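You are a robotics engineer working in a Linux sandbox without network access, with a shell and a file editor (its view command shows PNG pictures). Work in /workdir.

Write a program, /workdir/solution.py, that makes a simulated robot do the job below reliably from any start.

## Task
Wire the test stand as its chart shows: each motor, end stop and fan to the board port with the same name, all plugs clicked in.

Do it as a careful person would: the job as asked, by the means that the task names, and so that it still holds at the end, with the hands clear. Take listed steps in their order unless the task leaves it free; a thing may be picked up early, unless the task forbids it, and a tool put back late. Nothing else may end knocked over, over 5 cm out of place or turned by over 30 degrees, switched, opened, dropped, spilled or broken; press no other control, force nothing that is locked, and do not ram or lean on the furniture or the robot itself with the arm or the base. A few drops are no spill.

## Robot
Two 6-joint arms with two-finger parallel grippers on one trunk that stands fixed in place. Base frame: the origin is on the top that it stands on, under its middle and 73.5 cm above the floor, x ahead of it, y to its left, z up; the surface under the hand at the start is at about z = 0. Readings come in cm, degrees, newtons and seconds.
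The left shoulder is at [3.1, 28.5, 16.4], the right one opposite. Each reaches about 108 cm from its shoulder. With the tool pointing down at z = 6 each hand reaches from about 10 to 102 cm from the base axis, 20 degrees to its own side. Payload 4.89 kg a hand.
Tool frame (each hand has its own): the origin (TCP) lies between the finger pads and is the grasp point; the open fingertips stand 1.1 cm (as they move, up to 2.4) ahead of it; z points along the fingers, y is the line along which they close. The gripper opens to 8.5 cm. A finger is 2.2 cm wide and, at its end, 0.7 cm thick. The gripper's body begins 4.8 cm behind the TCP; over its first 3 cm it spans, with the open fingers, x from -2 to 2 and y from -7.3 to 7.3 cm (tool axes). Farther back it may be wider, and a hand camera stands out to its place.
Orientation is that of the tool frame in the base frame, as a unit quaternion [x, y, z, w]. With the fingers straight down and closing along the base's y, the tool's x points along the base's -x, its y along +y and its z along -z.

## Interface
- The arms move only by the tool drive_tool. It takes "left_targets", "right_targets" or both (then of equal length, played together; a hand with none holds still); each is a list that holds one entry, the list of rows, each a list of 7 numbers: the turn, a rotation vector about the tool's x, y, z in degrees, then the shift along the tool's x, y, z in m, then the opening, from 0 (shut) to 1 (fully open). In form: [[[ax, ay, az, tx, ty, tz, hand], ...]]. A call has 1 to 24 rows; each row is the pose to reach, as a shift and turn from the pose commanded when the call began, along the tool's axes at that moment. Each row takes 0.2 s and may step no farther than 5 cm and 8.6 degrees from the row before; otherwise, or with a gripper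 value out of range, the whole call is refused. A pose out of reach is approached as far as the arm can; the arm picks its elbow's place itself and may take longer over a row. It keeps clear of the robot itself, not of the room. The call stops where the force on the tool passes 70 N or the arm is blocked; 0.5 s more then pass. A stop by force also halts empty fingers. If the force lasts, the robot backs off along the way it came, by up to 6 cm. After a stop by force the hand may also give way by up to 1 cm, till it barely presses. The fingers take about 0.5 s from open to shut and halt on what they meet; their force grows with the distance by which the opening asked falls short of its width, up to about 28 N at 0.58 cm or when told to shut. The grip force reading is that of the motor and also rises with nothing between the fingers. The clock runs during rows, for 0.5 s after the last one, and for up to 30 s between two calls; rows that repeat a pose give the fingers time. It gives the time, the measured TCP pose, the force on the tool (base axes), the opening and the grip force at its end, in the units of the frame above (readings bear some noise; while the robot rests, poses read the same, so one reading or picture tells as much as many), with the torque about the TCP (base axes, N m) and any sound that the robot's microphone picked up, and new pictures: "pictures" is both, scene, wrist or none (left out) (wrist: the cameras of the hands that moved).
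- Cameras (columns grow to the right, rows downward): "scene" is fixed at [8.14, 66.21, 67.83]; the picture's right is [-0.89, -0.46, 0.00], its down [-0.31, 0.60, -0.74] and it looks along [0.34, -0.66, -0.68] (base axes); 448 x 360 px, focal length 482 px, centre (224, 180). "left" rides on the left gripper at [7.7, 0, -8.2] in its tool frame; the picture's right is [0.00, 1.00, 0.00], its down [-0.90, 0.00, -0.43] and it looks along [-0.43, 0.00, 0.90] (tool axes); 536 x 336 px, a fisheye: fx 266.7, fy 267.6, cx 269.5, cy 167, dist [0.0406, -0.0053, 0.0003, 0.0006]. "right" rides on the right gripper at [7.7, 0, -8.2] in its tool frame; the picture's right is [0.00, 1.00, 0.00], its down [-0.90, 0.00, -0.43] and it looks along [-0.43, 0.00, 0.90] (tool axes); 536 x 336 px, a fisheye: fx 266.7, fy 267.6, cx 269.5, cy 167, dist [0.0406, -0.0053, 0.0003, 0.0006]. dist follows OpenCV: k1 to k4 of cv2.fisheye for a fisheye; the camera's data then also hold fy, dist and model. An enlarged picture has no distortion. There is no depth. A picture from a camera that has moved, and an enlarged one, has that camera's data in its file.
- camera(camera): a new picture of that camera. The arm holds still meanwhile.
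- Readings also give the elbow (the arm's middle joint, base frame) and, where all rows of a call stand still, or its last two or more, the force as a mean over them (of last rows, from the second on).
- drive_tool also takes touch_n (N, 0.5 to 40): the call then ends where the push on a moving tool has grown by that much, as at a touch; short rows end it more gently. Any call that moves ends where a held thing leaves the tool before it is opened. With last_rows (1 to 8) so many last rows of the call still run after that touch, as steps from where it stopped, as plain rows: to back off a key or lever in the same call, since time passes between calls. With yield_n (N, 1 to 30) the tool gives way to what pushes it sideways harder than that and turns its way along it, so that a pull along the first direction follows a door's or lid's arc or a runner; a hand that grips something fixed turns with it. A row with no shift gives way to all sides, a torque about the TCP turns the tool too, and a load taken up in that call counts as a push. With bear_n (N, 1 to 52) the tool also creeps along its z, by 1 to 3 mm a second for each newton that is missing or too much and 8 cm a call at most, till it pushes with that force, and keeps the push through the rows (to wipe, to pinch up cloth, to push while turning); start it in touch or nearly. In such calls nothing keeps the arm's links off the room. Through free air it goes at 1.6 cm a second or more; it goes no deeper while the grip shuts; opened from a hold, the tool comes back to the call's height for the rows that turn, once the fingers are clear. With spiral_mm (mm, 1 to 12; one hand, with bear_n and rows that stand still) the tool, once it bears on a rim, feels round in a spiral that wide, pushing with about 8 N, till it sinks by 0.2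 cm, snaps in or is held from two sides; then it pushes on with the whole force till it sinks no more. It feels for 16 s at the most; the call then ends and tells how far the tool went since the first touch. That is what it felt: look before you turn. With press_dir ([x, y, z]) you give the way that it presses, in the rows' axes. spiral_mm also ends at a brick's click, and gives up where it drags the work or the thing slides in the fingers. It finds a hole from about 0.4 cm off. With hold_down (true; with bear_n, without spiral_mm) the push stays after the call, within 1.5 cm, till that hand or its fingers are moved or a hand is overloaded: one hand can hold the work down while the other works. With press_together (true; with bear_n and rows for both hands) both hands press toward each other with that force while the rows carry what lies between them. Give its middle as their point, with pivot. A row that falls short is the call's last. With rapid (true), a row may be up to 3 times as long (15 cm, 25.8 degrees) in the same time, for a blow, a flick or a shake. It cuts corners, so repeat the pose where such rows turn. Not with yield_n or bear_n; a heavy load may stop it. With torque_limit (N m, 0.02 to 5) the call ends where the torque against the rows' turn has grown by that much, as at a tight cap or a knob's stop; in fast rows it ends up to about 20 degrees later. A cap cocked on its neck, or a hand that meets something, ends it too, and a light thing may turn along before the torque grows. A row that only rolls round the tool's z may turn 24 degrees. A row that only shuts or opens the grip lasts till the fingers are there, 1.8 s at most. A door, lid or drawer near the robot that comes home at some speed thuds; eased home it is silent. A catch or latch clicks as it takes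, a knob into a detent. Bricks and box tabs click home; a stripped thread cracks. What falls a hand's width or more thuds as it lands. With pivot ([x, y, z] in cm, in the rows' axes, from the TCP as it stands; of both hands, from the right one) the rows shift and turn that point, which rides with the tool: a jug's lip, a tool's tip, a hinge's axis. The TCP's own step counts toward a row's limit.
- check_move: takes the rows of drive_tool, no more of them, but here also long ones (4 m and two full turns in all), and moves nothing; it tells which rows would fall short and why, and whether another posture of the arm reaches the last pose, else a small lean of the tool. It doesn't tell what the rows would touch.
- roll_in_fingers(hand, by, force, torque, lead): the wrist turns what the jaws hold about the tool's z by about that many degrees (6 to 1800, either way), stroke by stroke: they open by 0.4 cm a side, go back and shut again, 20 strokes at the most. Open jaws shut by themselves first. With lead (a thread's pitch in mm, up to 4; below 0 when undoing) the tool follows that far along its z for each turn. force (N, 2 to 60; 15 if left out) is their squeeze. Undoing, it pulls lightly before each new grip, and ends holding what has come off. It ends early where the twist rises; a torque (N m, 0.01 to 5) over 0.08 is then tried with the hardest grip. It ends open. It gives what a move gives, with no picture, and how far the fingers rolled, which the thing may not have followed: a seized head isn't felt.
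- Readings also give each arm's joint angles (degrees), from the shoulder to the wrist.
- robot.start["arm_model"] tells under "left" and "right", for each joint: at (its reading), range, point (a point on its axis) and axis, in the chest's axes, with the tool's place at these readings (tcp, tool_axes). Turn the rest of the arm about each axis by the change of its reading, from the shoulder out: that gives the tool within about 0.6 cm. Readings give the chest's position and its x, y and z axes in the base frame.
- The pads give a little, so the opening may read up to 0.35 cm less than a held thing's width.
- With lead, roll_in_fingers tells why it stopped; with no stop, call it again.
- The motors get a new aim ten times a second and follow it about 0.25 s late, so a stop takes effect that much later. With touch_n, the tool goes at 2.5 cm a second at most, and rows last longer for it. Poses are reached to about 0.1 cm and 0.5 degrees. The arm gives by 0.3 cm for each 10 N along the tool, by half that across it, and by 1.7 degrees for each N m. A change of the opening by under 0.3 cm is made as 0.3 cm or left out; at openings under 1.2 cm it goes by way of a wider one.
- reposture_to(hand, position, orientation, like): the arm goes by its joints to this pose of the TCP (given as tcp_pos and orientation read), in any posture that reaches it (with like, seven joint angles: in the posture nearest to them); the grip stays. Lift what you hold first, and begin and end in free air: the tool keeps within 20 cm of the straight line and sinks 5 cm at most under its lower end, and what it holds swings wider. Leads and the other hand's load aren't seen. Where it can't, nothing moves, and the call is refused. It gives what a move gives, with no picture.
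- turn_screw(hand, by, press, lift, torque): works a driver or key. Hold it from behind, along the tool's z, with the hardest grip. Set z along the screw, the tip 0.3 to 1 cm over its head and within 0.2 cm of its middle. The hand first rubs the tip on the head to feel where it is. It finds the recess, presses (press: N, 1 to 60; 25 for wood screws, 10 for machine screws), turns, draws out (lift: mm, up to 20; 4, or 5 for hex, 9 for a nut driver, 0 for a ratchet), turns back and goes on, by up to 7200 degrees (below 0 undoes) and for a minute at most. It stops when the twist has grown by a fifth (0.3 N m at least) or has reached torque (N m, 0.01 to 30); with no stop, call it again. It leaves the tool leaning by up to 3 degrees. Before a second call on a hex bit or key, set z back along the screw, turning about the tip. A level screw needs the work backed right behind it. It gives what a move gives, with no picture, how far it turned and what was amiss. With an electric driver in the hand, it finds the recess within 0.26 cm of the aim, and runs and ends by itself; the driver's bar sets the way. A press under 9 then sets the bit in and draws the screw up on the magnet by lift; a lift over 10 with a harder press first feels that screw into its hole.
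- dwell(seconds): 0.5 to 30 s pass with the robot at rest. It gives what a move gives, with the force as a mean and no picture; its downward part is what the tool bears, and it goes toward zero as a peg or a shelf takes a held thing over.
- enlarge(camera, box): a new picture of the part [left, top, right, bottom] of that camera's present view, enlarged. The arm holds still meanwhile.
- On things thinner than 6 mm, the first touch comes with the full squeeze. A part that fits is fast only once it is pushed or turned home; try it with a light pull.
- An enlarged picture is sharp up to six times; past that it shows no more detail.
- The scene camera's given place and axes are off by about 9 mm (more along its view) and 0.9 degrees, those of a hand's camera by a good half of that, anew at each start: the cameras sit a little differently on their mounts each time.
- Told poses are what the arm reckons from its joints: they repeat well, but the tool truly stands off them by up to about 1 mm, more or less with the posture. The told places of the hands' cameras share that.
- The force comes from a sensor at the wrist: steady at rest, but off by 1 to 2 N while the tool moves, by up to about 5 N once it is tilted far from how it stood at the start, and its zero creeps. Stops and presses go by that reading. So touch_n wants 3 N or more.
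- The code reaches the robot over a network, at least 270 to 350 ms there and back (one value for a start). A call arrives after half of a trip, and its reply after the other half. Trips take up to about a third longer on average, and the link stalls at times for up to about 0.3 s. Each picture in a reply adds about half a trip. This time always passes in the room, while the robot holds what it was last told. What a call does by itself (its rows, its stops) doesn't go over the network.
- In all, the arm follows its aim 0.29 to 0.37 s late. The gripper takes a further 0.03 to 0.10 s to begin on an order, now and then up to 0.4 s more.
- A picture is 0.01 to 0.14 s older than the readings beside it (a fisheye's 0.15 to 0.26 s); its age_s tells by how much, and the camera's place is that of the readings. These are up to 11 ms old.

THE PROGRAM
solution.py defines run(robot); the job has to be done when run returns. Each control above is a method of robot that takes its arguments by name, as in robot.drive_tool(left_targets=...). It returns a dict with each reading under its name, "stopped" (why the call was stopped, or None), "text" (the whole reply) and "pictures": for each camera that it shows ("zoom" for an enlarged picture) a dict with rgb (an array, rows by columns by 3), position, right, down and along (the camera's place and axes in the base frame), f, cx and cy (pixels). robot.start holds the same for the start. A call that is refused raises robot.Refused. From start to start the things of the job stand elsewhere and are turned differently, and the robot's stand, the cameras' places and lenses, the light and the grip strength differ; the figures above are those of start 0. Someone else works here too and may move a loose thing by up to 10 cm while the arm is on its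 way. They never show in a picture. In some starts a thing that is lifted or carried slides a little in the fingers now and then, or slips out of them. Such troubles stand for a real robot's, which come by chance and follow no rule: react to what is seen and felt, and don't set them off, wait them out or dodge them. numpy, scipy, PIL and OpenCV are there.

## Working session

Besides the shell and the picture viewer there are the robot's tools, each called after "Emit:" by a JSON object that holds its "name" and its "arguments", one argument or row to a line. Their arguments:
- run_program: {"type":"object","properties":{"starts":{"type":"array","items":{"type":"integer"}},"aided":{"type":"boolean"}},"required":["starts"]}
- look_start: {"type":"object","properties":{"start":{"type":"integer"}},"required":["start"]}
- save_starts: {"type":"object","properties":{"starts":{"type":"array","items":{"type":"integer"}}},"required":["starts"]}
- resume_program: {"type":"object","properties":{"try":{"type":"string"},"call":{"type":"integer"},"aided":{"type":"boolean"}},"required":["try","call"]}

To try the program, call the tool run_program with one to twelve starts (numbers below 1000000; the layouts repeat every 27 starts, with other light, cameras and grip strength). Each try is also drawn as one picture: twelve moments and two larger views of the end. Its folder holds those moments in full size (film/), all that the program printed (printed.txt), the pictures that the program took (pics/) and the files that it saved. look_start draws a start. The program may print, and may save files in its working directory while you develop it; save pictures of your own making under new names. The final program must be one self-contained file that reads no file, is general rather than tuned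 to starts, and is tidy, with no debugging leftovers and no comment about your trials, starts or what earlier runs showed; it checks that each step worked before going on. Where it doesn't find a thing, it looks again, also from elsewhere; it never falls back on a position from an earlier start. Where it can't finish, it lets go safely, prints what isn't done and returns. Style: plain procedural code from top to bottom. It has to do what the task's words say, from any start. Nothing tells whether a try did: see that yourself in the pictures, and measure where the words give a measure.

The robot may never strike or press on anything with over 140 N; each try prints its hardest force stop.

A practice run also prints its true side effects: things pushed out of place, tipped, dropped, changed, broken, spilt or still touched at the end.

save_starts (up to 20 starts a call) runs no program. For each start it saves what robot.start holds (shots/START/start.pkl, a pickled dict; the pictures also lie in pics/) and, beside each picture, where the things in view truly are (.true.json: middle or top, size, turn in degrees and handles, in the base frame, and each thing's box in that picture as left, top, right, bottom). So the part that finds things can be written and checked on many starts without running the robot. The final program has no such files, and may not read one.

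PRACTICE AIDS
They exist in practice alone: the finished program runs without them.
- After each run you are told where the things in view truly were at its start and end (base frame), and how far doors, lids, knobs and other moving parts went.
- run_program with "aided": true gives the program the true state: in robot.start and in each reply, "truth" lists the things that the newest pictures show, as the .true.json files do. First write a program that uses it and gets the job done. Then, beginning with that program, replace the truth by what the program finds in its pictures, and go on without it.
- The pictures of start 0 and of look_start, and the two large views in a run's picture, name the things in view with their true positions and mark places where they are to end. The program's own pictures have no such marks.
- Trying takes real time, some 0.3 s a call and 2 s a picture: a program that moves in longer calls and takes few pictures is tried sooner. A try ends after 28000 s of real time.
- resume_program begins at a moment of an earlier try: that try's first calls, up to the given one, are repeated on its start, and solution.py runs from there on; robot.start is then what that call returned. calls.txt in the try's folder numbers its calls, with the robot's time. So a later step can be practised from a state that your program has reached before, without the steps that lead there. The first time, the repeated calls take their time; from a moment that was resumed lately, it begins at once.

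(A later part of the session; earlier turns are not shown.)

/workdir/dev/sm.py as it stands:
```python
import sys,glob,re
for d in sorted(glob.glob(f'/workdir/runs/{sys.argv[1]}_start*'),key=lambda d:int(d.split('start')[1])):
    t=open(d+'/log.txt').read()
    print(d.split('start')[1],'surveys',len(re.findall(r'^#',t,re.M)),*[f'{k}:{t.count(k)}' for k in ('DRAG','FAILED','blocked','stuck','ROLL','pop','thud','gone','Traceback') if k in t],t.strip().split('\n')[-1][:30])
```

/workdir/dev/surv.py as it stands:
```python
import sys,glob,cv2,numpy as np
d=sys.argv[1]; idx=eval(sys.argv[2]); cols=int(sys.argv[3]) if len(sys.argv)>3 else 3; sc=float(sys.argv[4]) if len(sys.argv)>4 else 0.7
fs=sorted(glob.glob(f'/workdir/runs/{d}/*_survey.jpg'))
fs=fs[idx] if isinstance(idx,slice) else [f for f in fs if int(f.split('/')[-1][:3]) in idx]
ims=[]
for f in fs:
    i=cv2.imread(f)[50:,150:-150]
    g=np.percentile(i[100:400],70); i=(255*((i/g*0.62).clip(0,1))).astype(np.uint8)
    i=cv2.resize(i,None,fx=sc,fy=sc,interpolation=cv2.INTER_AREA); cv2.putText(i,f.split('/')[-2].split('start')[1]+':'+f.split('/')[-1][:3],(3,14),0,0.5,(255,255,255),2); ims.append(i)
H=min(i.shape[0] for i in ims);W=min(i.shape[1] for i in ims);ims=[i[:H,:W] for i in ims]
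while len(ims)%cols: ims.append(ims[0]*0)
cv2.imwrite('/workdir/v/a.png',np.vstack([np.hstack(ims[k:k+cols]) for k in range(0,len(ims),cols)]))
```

```bash
cd /workdir; python3 dev/sm.py 017; python3 dev/lg.py 017_start7; echo; python3 dev/lg.py 017_start13; grep calibrate runs/017_start*/log.txt | cut -c1-170
```

```text
1 surveys 111 DRAG:77 FAILED:65 stuck:7 ROLL:6 pop:1 Not wired: HEAD FAN, E
3 surveys 23 DRAG:7 All leads are wired and clicke
4 surveys 22 DRAG:6 All leads are wired and clicke
6 surveys 34 DRAG:18 FAILED:2 blocked:1 All leads are wired and clicke
7 surveys 41 DRAG:17 FAILED:7 All leads are wired and clicke
8 surveys 22 DRAG:6 All leads are wired and clicke
10 surveys 21 DRAG:4 FAILED:1 gone:1 All leads are wired and clicke
11 surveys 23 DRAG:7 All leads are wired and clicke
12 surveys 21 DRAG:5 All leads are wired and clicke
13 surveys 37 DRAG:13 FAILED:10 ROLL:8 All leads are wired and clicke
14 surveys 21 DRAG:5 All leads are wired and clicke
15 surveys 10 DRAG:2 Not wired: Z, E, Y STOP, PART 
#1 plan r [-4 11 18] c16k0 D [-4 11 18] [-7 0 18]
#2 plan r [-6 14 28] c8k4 D [-9 13 24] [-28 13 24] w0.28
#3 plan r [-9 2 15] c13k20 D [-21 0 10] [-18 -9 10] w0.24
#4 plan r [-22 8 68] c8k12 D [-24 1 -84] [-26 7 -84] w0.2
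#5 j1.6 2.0:[-13 1 -32]>16.4 plan b [-14 0 -24] c3k4 plan b [-13 1 -32] c2k4 D [-16 3 -30] [-19 8 -30] w0.28
#6 Pb [-15 6 -25] 16.4 0.92:14!
#9 Pb [-12 1 -56] 1.6 0.77:10!
#12 plan r [-13 15 38] c4k0 D [-13 15 38] [-19 12 38]
#13 Py [-12 20 -8] 8.0 0.94:16!
#16 Py [-10 22 60] 25.8 0.74:16!
#19 Pb [-8 30 22] 4.8 0.95:16!
#22 Pb [-12 23 66] 21.2 0.90:16!
#25 plan r [-5 51 57] None
#26 plan r [ -7 47 -102] None
#27 plan r [-6 51 63] None
#28 plan r [ -7 47 -102] None
#29 plan r [-6 52 78] None
#30 plan r [-11 45 -136] None
#31 plan b [-12 -2 26] c22k18 j11.2 2.0:[-17 10 36]>30.4 plan r [-17 10 36] c4k4 D [-19 8 37] [-24 5 37] w0.28
#32 plan r [-11 44 -126] None
#33 plan r [ -7 47 -102] None
#34 plan b [-12 -2 25] c34k10 Pr [-21 8 38] 30.4 0.81:16!
#37 j11.2 2.0:[-16 2 -85]>11.2 plan r [-16 2 -85] c14k6 D [-16 6 76] [-21 16 111] touch@-16.2,5.9,3.6 w0.0 XX
#38 j11.2 2.0:[-16 2 -86]>11.2 plan r [-16 2 -86] c14k6 D [-16 7 78] [-21 16 114] touch@-16.0,6.6,3.6 w0.0 XX
#39 j11.2 2.0:[-16 2 -86]>11.2 plan r [-16 2 -86] c16k6 D [-16 7 80] [-21 16 115] touch@-16.0,6.6,3.6 w0.0 XX
#40 j11.2 2.0:[-16 2 -85]>11.2 plan r [-16 2 -85] c19k6 D [-16 7 77] [-19 14 77] touch@-16.0,6.9,3.6 w0.0 XX
#41 j11.2 2.0:[-16 2 -86]>11.2 plan r [-16 2 -86] c20k6 D [-16 7 80] [-19 14 80] touch@-16.0,6.7,3.6 w0.0 XX
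#42 j11.2 2.0:[-16 2 -86]>11.2 plan r [-16 2 -86] c23k6 D [-16 7 81] [-19 14 81] touch@-16.0,6.8,3.6 w0.0 XX
#43 j11.2 2.0:[-16 3 -85]>11.2 plan r [-16 3 -85] c24k6 D [-16 7 81] [-22 17 116] touch@-15.9,6.9,3.6 w0.0 XX
#44 Pr [-16 2 -85] 11.2 0.87:10!
#47 plan r [-12 -10 -12] c20k0 D [-12 -10 -12] [-18 -4 -12]
#48 plan r [-17 -4 12] c9k4 D [-20 -5 13] [-28 -14 13] w0.2
#49 Pb [-9 -5 20] -16.4 0.84:9!
#52 Pb [-15 5 48] -1.6 0.80:12!
#55 Py [-7 -18 -5] -8.0 0.88:9!
#58 Py [-6 -22 -45] -25.8 0.84:17!
#61 Pb [-12 -26 2] -4.8 0.83:11!
#64 Pb [-11 -25 -64] -21.2 0.81:12!
#67 j-11.2 2.0:[-23 -14 30]>-30.4 plan r [-24 -13 16] c3k4 plan r [-23 -14 30] c2k6 D [-26 -16 30] [-23 -21 30] w0.28
#68 Pr [-19 -19 30] -30.4 0.71:12!
#71 Pr [-22 -15 110] -11.2 0.85:12!
All leads are wired and clicked in.

#1 plan y [-6 15 5] c16k0 D [-6 15 5] [-17 4 5]
#2 plan r [-13 11 -8] c13k0 D [-13 11 -8] [-24 1 -8]
#3 plan r [-13 14 7] c13k14 D [-21 14 -1] [-32 22 -1] w0.32
#4 Pb [-7 7 -28] 16.4 0.99:15!
#7 Pb [-8 4 -62] 1.6 1.02:15!
#10 plan r [-24 20 -12] c19k12 D [-31 21 -6] [-34 27 -6] w0.32
#11 plan r [-27 26 -16] c31k4 Py [-29 16 -30] 8.0 0.80:13!
#14 Py [-21 23 113] 25.8 0.84:10!
#17 plan r [-13 28 136] c39k30 Pb [-4 29 0] 4.8 1.00:15!
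#20 j4.8 2.0:[-8 27 75]>21.2 plan b [-8 27 75] c11k4 plan r [-6 28 78] c22k30 D [-9 24 69] [-15 23 34] w0.29
#21 Pb [-13 25 50] 21.2 0.89:18!
#24 j11.2 8.0:[-6 28 75]>30.4 plan r [-6 28 75] c19k32 D [-16 18 74] [-22 15 74] w0.29
#25 j11.2 3.2:[-6 20 27]>30.4 plan r [-6 20 27] c12k22 D [-17 17 -27] [-29 12 -27] w0.26 touch@-27.1,13.1,4.5 XX
#26 j11.2 0.0:[-21 12 -104]>11.2 Pr [-21 12 -104] 11.2 w1.22 ROLL 1 True XX
#28 j11.2 3.2:[-12 9 -82]>30.4 plan r [-12 9 -82] c20k12 D [-15 7 -57] [-24 -4 -22] touch@-14.9,6.7,2.4 w0.26 touch@-15.5,6.0,4.5 XX
#29 j11.2 0.6:[-21 11 -105]>11.2 Pr [-21 11 -105] 11.2 w1.22 ROLL -1 True XX
#31 j11.2 1.2:[-22 12 -107]>11.2 Pr [-22 12 -107] 11.2 w1.22 ROLL 1 True XX
#33 j11.2 1.2:[-23 12 -112]>11.2 Pr [-23 12 -112] 11.2 w1.22 ROLL 1 True XX
#35 j11.2 1.2:[-23 12 -114]>11.2 Pr [-23 12 -114] 11.2 w1.22 ROLL -1 True XX
#37 j11.2 1.2:[-24 12 -116]>11.2 Pr [-24 12 -116] 11.2 w1.22 ROLL -1 True XX
#39 j11.2 3.2:[-12 9 -85]>30.4 plan r [-12 9 -85] c5k16 D [-16 17 -50] [-22 28 -15] w0.29
#40 j11.2 0.0:[-24 20 -77]>11.2 Pr [-24 20 -77] 11.2 w1.22 ROLL 1 True XX
#42 Pr [-13 25 -23] 30.4 h44 0.06,-0.19,0.25 p-11 q0.82 0.75:14!
#46 j11.2 8.0:[-22 20 -126]>11.2 plan r [-22 20 -126] c3k0 D [-22 20 54] [-19 16 124] w1.79
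#47 j11.2 0.0:[-19 17 -104]>11.2 Pr [-19 17 -104] 11.2 w1.82 ROLL 1 True XX
#49 j11.2 8.0:[-22 18 -120]>11.2 plan r [-22 18 -120] c4k4 D [-20 22 66] [-17 26 136] w0.19
#50 Pr [-16 23 -84] 11.2 w1.44 0.94:17!
#53 plan r [-4 -10 -12] c3k0 D [-4 -10 -12] [-24 -7 -12]
#54 Pb [-4 -5 6] -16.4 0.86:16!
#57 Pb [-5 -2 42] -1.6 0.90:10!
#60 Py [-11 -16 -2] -8.0 0.83:11!
#63 Py [-11 -21 -44] -25.8 0.82:15!
#66 Pb [-11 -25 22] -4.8 0.93:14!
#69 Pb [-11 -24 -62] -21.2 0.99:12!
#72 j-11.2 1.2:[-21 -5 48]>-11.2 plan r [-13 -17 8] c1k4 D [-17 -17 4] [-23 -17 4] w0.29
#73 Pr [-19 -17 4] -30.4 0.73:16!
#76 Pr [-20 -14 105] -11.2 0.85:10!
All leads are wired and clicked in.
runs/017_start1/log.txt:calibrate [43.   -1.95  0.   -0.5 ] [43.45 -2.09  0.   -0.17] [-0.33  0.03 -0.04] [-0.23  0.51  0.04] 0.93
runs/017_start1/log.txt:calibrate [43.   -1.95  0.   -0.5 ] [43.38 -1.88 -0.    0.25] [ 0.25 -0.16  0.06] [-0.24 -0.61  0.1 ] 0.96
runs/017_start10/log.txt:calibrate [42.85 -1.6   0.    0.  ] [43.51 -2.02  0.08 -0.18] [-0.66  0.29  0.27] [-0.26  0.39  0.41] 0.94
runs/017_start10/log.txt:calibrate [42.85 -1.6   0.    0.  ] [43.59 -1.78 -0.03 -0.02] [ 0.7  -0.4   0.29] [-0.6  -0.12 -0.62] 0.96
runs/017_start11/log.txt:calibrate [43.15 -1.3   0.    0.  ] [43.38 -2.07  0.02 -0.15] [-0.49  0.18 -0.28] [0.14 0.06 0.28] 0.96
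runs/017_start11/log.txt:calibrate [43.15 -1.3   0.    0.  ] [43.41 -1.92 -0.02  0.02] [-0.1   0.03  0.88] [ 0.15 -0.21 -0.71] 0.98
runs/017_start12/log.txt:calibrate [43.35  8.    0.   -0.5 ] [43.36  7.88  0.01 -0.31] [-0.13 -0.15 -1.23] [0.09 0.11 0.09] 0.95
runs/017_start12/log.txt:calibrate [43.35  8.    0.   -0.5 ] [43.44  8.11 -0.05  0.13] [ 0.29 -0.05 -0.58] [-0.14 -0.32 -0.39] 0.95
runs/017_start13/log.txt:calibrate [43.35 -6.4   0.    0.5 ] [43.35 -7.05  0.03 -0.26] [-0.65  0.24  0.06] [0.3  0.1  1.06] 0.91
runs/017_start13/log.txt:calibrate [43.35 -6.4   0.    0.5 ] [43.37 -6.94 -0.03  0.19] [ 0.28 -0.49 -0.86] [-0.89 -0.69 -0.21] 0.96
runs/017_start14/log.txt:calibrate [43.15 -1.75  0.    0.5 ] [43.44 -1.96  0.06 -0.11] [-0.1   0.3  -0.61] [ 0.15 -0.13  0.58] 0.94
runs/017_start14/log.txt:calibrate [43.15 -1.75  0.    0.5 ] [43.41 -1.88  0.01  0.03] [ 0.25  0.01 -0.7 ] [ 0.07 -0.52 -0.25] 0.96
runs/017_start15/log.txt:calibrate [42.65 -2.1   0.   -0.5 ] [43.43 -2.16  0.03 -0.18] [-0.1   0.46 -1.29] [-0.17  0.39 -0.04] 0.9
runs/017_start15/log.txt:calibrate [42.65 -2.1   0.   -0.5 ] [39.64  0.91  0.18  8.65] [ 1.38 -2.09 -1.67] [-0.86  3.67 -5.96] 0.19
runs/017_start15/log.txt:calibrate [42.65 -2.1   0.   -0.5 ] [39.32  0.94  0.21  9.18] [ 0.6  -1.69 -1.25] [ 0.22  5.34 -6.68] 0.22
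runs/017_start15/log.txt:calibrate [42.65 -2.1   0.   -0.5 ] [38.85  1.46  0.03 11.59] [ 0.88 -1.74 -1.07] [-0.13  6.91 -7.93] 0.17
runs/017_start15/log.txt:calibrate [42.65 -2.1   0.   -0.5 ] [39.1   1.43  0.14 11.03] [ 1.17 -1.47 -0.8 ] [ 0.33  5.65 -8.15] 0.17
runs/017_start15/log.txt:calibrate [42.65 -2.1   0.   -0.5 ] [38.86  1.34  0.12 10.96] [ 1.33 -2.08 -1.85] [-0.27  4.48 -8.43] 0.19
runs/017_start15/log.txt:calibrate [42.65 -2.1   0.   -0.5 ] [39.11  1.28  0.07 10.75] [ 1.02 -1.7  -1.13] [ 0.05  6.07 -7.46] 0.16
runs/017_start3/log.txt:calibrate [38.15 -6.55  0.    0.5 ] [38.47 -7.09  0.01 -0.21] [-0.69 -0.14  0.4 ] [-0.25  0.15  0.72] 0.97
runs/017_start3/log.txt:calibrate [38.15 -6.55  0.    0.5 ] [38.52 -6.86  0.    0.09] [ 0.08 -0.01 -0.42] [-0.32 -0.69 -0.66] 0.95
runs/017_start4/log.txt:calibrate [43.15  2.9   0.    0.  ] [43.39  2.92  0.02 -0.26] [-0.07  0.17 -0.16] [0.12 0.4  0.54] 0.98
runs/017_start4/log.txt:calibrate [43.15  2.9   0.    0.  ] [43.31  3.14  0.02  0.24] [ 0.58 -0.05 -0.35] [-0.1  -0.62  0.09] 0.94
runs/017_start6/log.txt:calibrate [43.85 -2.4   0.    0.5 ] [43.45 -2.18 -0.   -0.32] [-0.08 -0.5   0.  ] [0.03 0.48 0.82] 0.94
runs/017_start6/log.txt:calibrate [43.85 -2.4   0.    0.5 ] [43.58 -1.91  0.03  0.27] [ 0.26  0.18 -0.32] [ 0.05  0.12 -0.57] 0.87
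runs/017_start7/log.txt:calibrate [38.35  2.7   0.    0.5 ] [38.39  2.88 -0.01 -0.2 ] [ 0.02 -0.39  0.93] [-0.25  0.31  0.82] 0.96
runs/017_start7/log.txt:calibrate [38.35  2.7   0.    0.5 ] [38.43  3.07 -0.1   0.15] [ 0.4  -0.01  0.18] [ 0.26 -0.77  0.18] 0.95
runs/017_start8/log.txt:calibrate [43.2  -2.25  0.   -0.5 ] [43.43 -2.02  0.03 -0.07] [ 0.01  0.19 -0.6 ] [ 0.27  0.35 -0.07] 0.98
runs/017_start8/log.txt:calibrate [43.2  -2.25  0.   -0.5 ] [43.32 -1.86 -0.07  0.2 ] [ 0.65 -0.18  0.16] [-0.28 -0.65  0.02] 0.94
```

```bash
cd /workdir; ls runs/017_start15/ | head -60; ls runs/017_start15/pics | wc -l; ls runs/017_start15/pics | tail -80 | tr '\n' ' '; cat runs/017_start15/pics/$(ls runs/017_start15/pics | grep json | tail -1)
```

```text
001_survey.jpg
001_survey.pkl
002_survey.jpg
002_survey.pkl
003_close.jpg
003_close.pkl
004_hand.jpg
004_hand.pkl
005_survey.jpg
005_survey.pkl
006_close.jpg
006_close.pkl
007_hand.jpg
007_hand.pkl
008_survey.jpg
008_survey.pkl
009_survey.jpg
009_survey.pkl
010_close.jpg
010_close.pkl
011_hand.jpg
011_hand.pkl
012_survey.jpg
012_survey.pkl
013_close.jpg
013_close.pkl
014_hand.jpg
014_hand.pkl
015_survey.jpg
015_survey.pkl
016_close.jpg
016_close.pkl
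017_hand.jpg
017_hand.pkl
018_survey.jpg
018_survey.pkl
019_close.jpg
019_close.pkl
020_hand.jpg
020_hand.pkl
021_survey.jpg
021_survey.pkl
022_close.jpg
022_close.pkl
023_hand.jpg
023_hand.pkl
024_survey.jpg
024_survey.pkl
025_close.jpg
025_close.pkl
026_hand.jpg
026_hand.pkl
calls.txt
film
film.png
log.txt
pics
printed.txt
solution.py
152
251_zoom.json 251_zoom.png 261_zoom.json 261_zoom.png 276_zoom.json 276_zoom.png 277_zoom.json 277_zoom.png 283_zoom.json 283_zoom.png 295_zoom.json 295_zoom.png 311_zoom.json 311_zoom.png 312_zoom.json 312_zoom.png 315_zoom.json 315_zoom.png 323_zoom.json 323_zoom.png 346_zoom.json 346_zoom.png 348_zoom.json 348_zoom.png 350_zoom.json 350_zoom.png 352_zoom.json 352_zoom.png 354_zoom.json 354_zoom.png 356_zoom.json 356_zoom.png 359_zoom.json 359_zoom.png 361_zoom.json 361_zoom.png 363_zoom.json 363_zoom.png 365_zoom.json 365_zoom.png 367_zoom.json 367_zoom.png 369_zoom.json 369_zoom.png 371_zoom.json 371_zoom.png 373_zoom.json 373_zoom.png 375_zoom.json 375_zoom.png 378_zoom.json 378_zoom.png 380_zoom.json 380_zoom.png 383_zoom.json 383_zoom.png 385_zoom.json 385_zoom.png 387_zoom.json 387_zoom.png 389_zoom.json 389_zoom.png 391_zoom.json 391_zoom.png 393_zoom.json 393_zoom.png 395_zoom.json 395_zoom.png 397_zoom.json 397_zoom.png 399_zoom.json 399_zoom.png 401_zoom.json 401_zoom.png 403_zoom.json 403_zoom.png 406_zoom.json 406_zoom.png 408_zoom.json 408_zoom.png {"position": [30.52, -7.9, 20.43], "right": [0.1708, 0.924, -0.3421], "down": [0.8178, 0.0606, 0.5722], "along": [0.5495, -0.3776, -0.7454], "f": 628.3, "cx": 269.3, "cy": 372.1, "age_s": 0.189}
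```

```bash
cd /workdir; python3 dev/surv.py 017_start7 '[1,2,3,4,5,6,12,13,16,19,22,25,31,34,37]' 3 0.68
```

```text
(no output)
```

View /workdir/v/a.png

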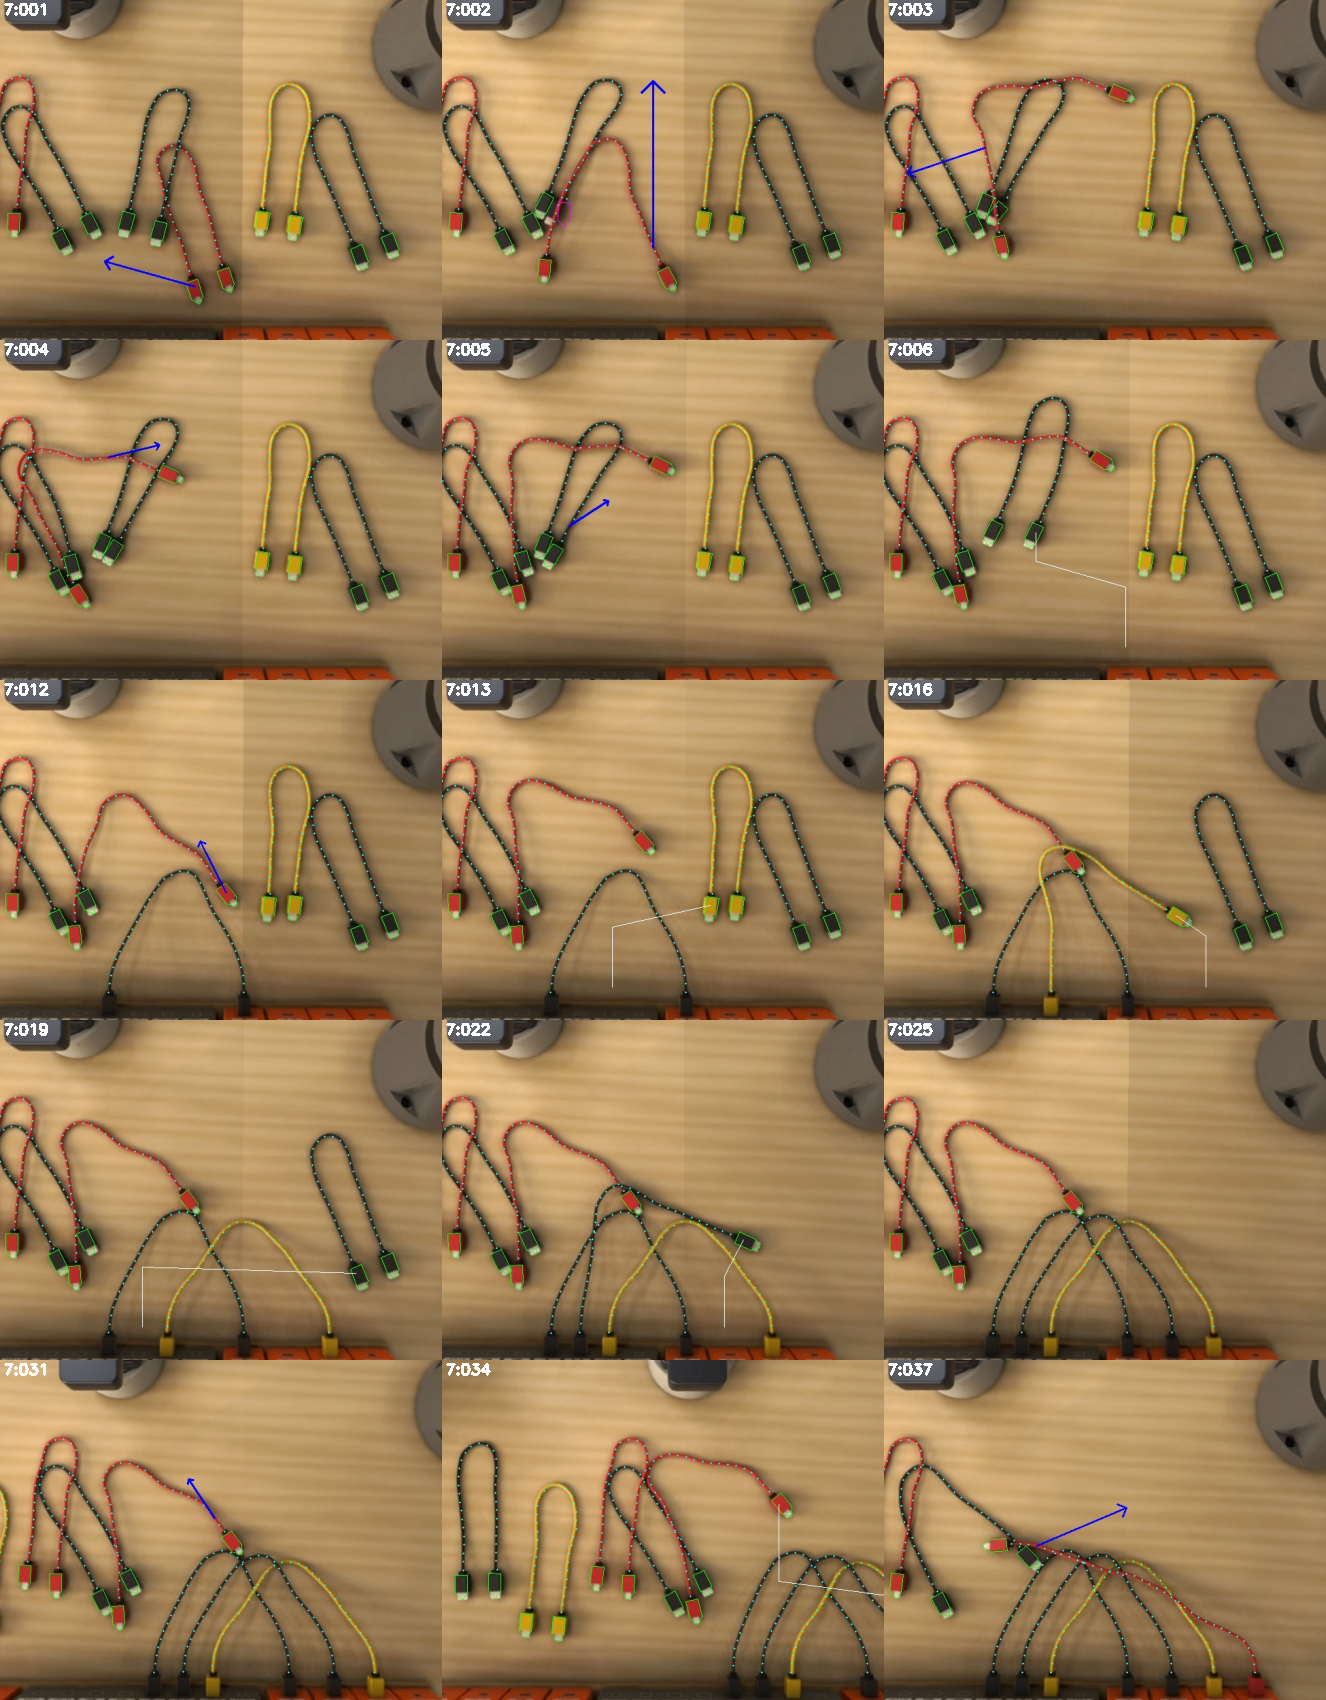

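```bash
cd /workdir; python3 dev/surv.py 017_start13 '[1,2,3,4,7,10,11,14,17,20,24,25,26,28,39,40,42,46]' 3 0.68; cp v/a.png v/b.png; for s in 3 4 8 10 11 12 14; do echo "== $s"; python3 dev/lg.py 017_start$s | grep -E "D \[|XX|None" | sed -E 's/plan [a-z] \[[^]]*\] //g' ; done
```

```text
== 3
#1 c3k0 D [-12 14 -4] [-20 14 -4]
#2 c2k4 D [-16 10 4] [-22 12 4] w0.27
#21 j11.2 3.2:[-15 13 -14]>30.4 c3k8 c1k4 D [-19 14 -14] [-23 17 -14] w0.27
#28 c2k0 D [-8 -14 15] [-23 -18 15]
#29 j-1.6 2.0:[-13 1 14]>-16.4 c2k10 c2k6 D [-17 -1 22] [-20 -5 22] w0.32
#33 j-1.6 2.0:[-13 2 64]>-1.6 c2k4 D [-14 -1 65] [-17 -5 65] w0.27
#49 j-11.2 1.2:[-20 -19 -28]>-30.4 c1k4 D [-19 -10 -2] [-25 -10 -2] w0.27
== 4
#1 c10k0 D [-5 13 12] [-27 6 12]
#2 c12k4 D [-20 11 -23] [-20 2 -23] w0.29
#3 c14k10 D [-21 12 10] [-32 1 10] w0.29
#10 j8.0 1.2:[-28 5 -58]>8.0 c6k6 D [-18 12 -39] [-22 15 -39] w0.29
#23 j11.2 2.0:[-24 3 10]>30.4 c2k4 D [-28 2 7] [-31 7 7] w0.29
#30 c13k0 D [-8 -14 36] [-26 -24 36]
== 8
#1 c4k18 D [-17 16 1] [-30 17 1] w0.28
#2 c8k24 D [-23 4 32] [-34 -6 32] w0.25
#21 j11.2 2.0:[-25 5 38]>30.4 c2k4 c2k4 D [-28 3 38] [-25 7 38] w0.28
#28 c7k4 D [-8 -15 4] [-31 -24 4] w0.25
#35 c7k14 D [-30 -15 -3] [-36 -12 -3] w0.28
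#51 j-11.2 8.0:[-23 -15 116]>-11.2 c3k0 D [-23 -15 -64] [-20 -20 -134]
== 10
#1 c11k8 D [-11 14 -6] [-34 24 -6] w0.29
#8 c7k16 D [-29 14 15] [-39 13 15] w0.24
#21 j11.2 0.0:[-29 15 -2]>11.2 Pr [-29 15 -2] 11.2 gone XX
#28 c3k4 D [-18 -12 14] [-33 -16 14] w0.29
#50 j-11.2 8.0:[-25 -17 122]>-11.2 c2k0 D [-25 -17 -58] [-22 -21 -128]
== 11
#1 c7k0 D [-13 12 -32] [-28 19 -32]
#23 j11.2 8.0:[-23 16 -115]>11.2 c2k0 D [-23 16 65] [-26 20 135]
#27 c17k0 D [-6 -15 -25] [-25 -5 -25]
#28 c13k16 D [-24 -9 3] [-33 0 3] w0.29 short@-32.8,0.5,3.5
#35 c19k4 D [-27 -7 -17] [-33 -16 -17] w0.29
#36 c5k0 D [-23 -2 16] [-20 3 16]
#40 j-8.0 2.0:[-23 -4 87]>-8.0 c3k6 D [-23 -9 -63] [-23 -15 -98] w0.23
== 12
#1 c2k0 D [-5 1 26] [-15 -5 26]
#2 c3k0 D [-7 13 -5] [-30 15 -5]
#3 c3k0 D [-8 3 10] [-11 -2 10]
#28 c11k18 D [-21 -18 21] [-32 -24 21] w0.27
#47 j-11.2 1.2:[-21 -6 64]>-11.2 c2k10 D [-17 -17 38] [-23 -20 38] w0.3
== 14
#1 c2k4 D [-19 12 -17] [-28 15 -17] w0.28
#20 j11.2 2.0:[-19 10 -16]>30.4 c2k4 c2k6 D [-24 11 -20] [-28 14 -20] w0.28
#27 c2k4 D [-8 -19 31] [-14 -24 31] w0.28
#28 c4k22 D [-25 -11 0] [-38 -14 0] w0.19
#50 j-11.2 8.0:[-23 -15 114]>-11.2 c2k0 D [-23 -15 -66] [-26 -20 -136]
```

View /workdir/v/b.png

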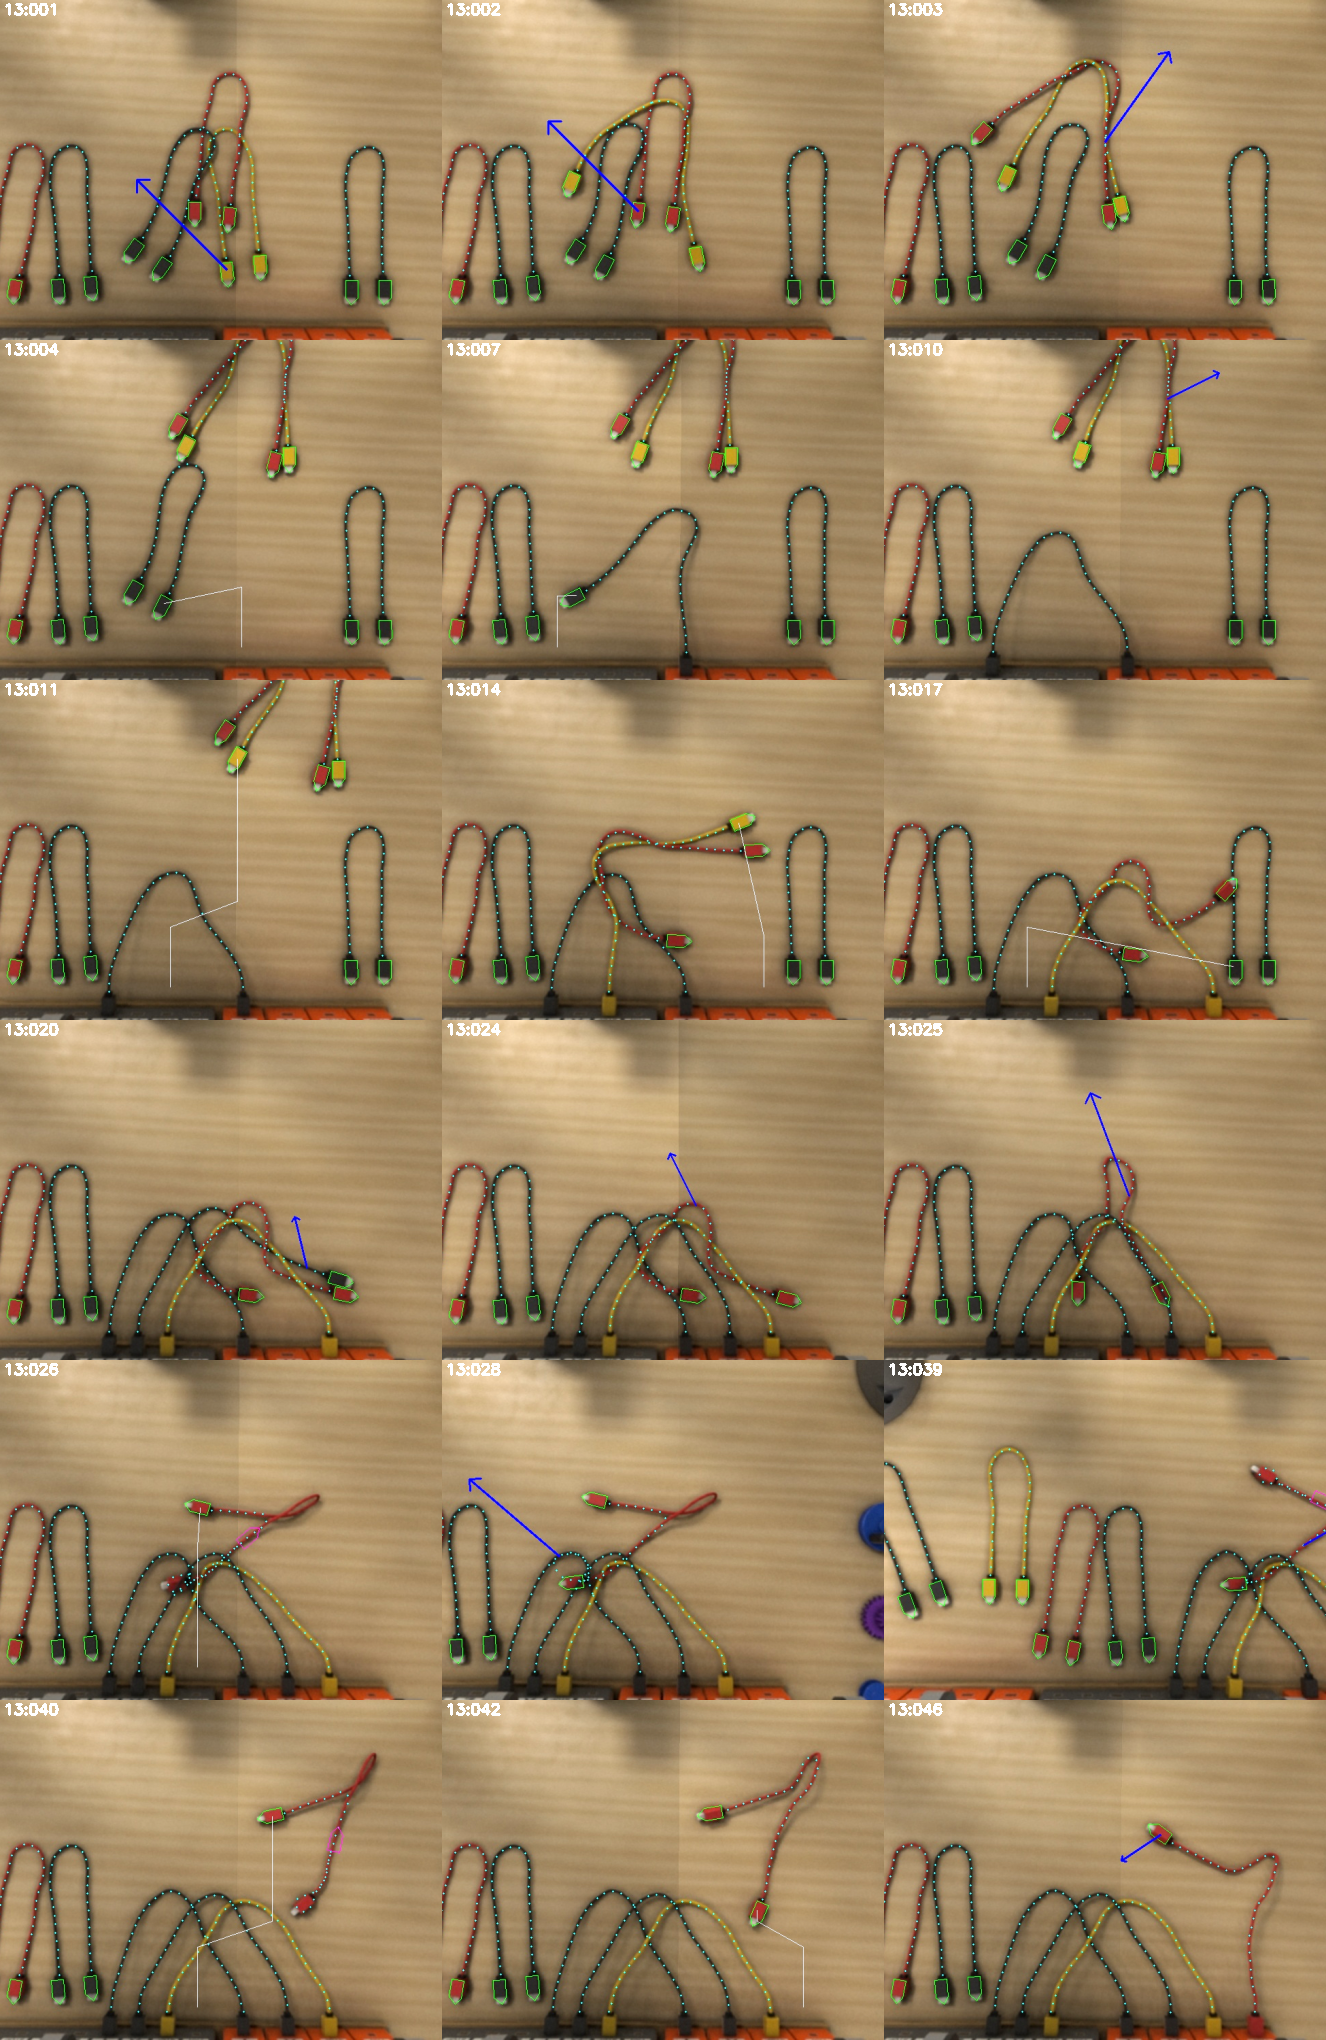

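```bash
cd /workdir; python3 dev/lg.py 017_start6 | sed -E 's/plan [a-z] \[[^]]*\] //g' | head -24; python3 dev/surv.py 017_start6 'slice(0,15)' 3 0.68; cp v/a.png v/b.png;  python3 dev/surv.py 017_start1 '[1,2,3,6,9,10,11,14,17,20,23,24,57,60,61,64,65,66]' 3 0.68
```

```text
#1 c12k0 D [-4 18 -6] [-7 28 -6]
#2 c12k4 D [-7 14 -11] [-25 10 -11] w0.3
#3 Pb [-10 6 18] 16.4 0.89:16!
#6 Pb [-8 -1 -54] 1.6 0.84:8!
#9 c1k0 D [-9 26 14] [-9 32 14]
#10 c5k0 D [-14 24 -16] [-21 14 -16]
#11 Py [-13 17 -8] 8.0 0.87:17!
#14 Py [-5 22 26] 25.8 0.80:10!
#17 j4.8 1.2:[-13 28 16]>21.2 c7k22 D [-24 19 -12] [-29 21 -12] w0.3
#18 j4.8 2.0:[-17 17 -23]>4.8 c5k14 D [-25 20 -16] [-28 15 -16] w0.3
#19 j4.8 2.0:[-19 13 -25]>4.8 c6k18 D [-29 17 -12] [-30 12 -12] w0.33
#20 j4.8 2.0:[-19 12 -18]>4.8 c7k26 D [-33 14 -20] [-35 9 -20] w0.3
#21 c23k30 j4.8 2.0:[-21 13 22]>4.8 c5k8 D [-26 11 17] [-25 15 17] w0.33
#22 Pb [-19 17 18] 4.8 0.84:11!
#25 j4.8 2.0:[-5 2 -55]>21.2 c13k12 D [-10 7 -48] [-12 10 -48] touch@-10.0,7.3,2.7 w0.3 touch@-10.5,8.3,4.4 touch@-10.2,7.3,2.7 XX
#26 Pb [-17 22 95] 21.2 0.82:15!
#29 Pr [-27 16 138] 30.4 0.74:11!
#32 j11.2 2.0:[-15 23 98]>11.2 c15k34 D [-15 26 38] [-12 30 38] w0.18
#33 j11.2 0.0:[-17 24 154]>11.2 Pr [-17 24 154] 11.2 w1.41 h35 0.00,-0.24,0.10 p2 q0.78 port -0.09,0.04 q0.90 blocked -0.06:1 -0.05:6 -0.05:13 -0.05:20 -0.03:-1 h36 0.06,-0.00,-0.11 p0 q0.79 port -0.11,0.04 q0.90 0.78:11!
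#37 c11k0 D [-8 -13 24] [-26 -24 24]
#38 j-1.6 1.2:[-10 -6 -70]>-16.4 c4k30 D [-15 7 -81] [-21 7 -81] w0.3 touch@-18.9,7.2,4.5 XX
#39 Pb [-11 -6 -68] -16.4 0.68:13!
#42 Pb [-8 -2 -62] -1.6 h44 0.06,0.06,0.11 p8 q0.79 0.90:9!
#46 c22k0 c7k0 D [-27 -19 22] [-30 -13 22]
```

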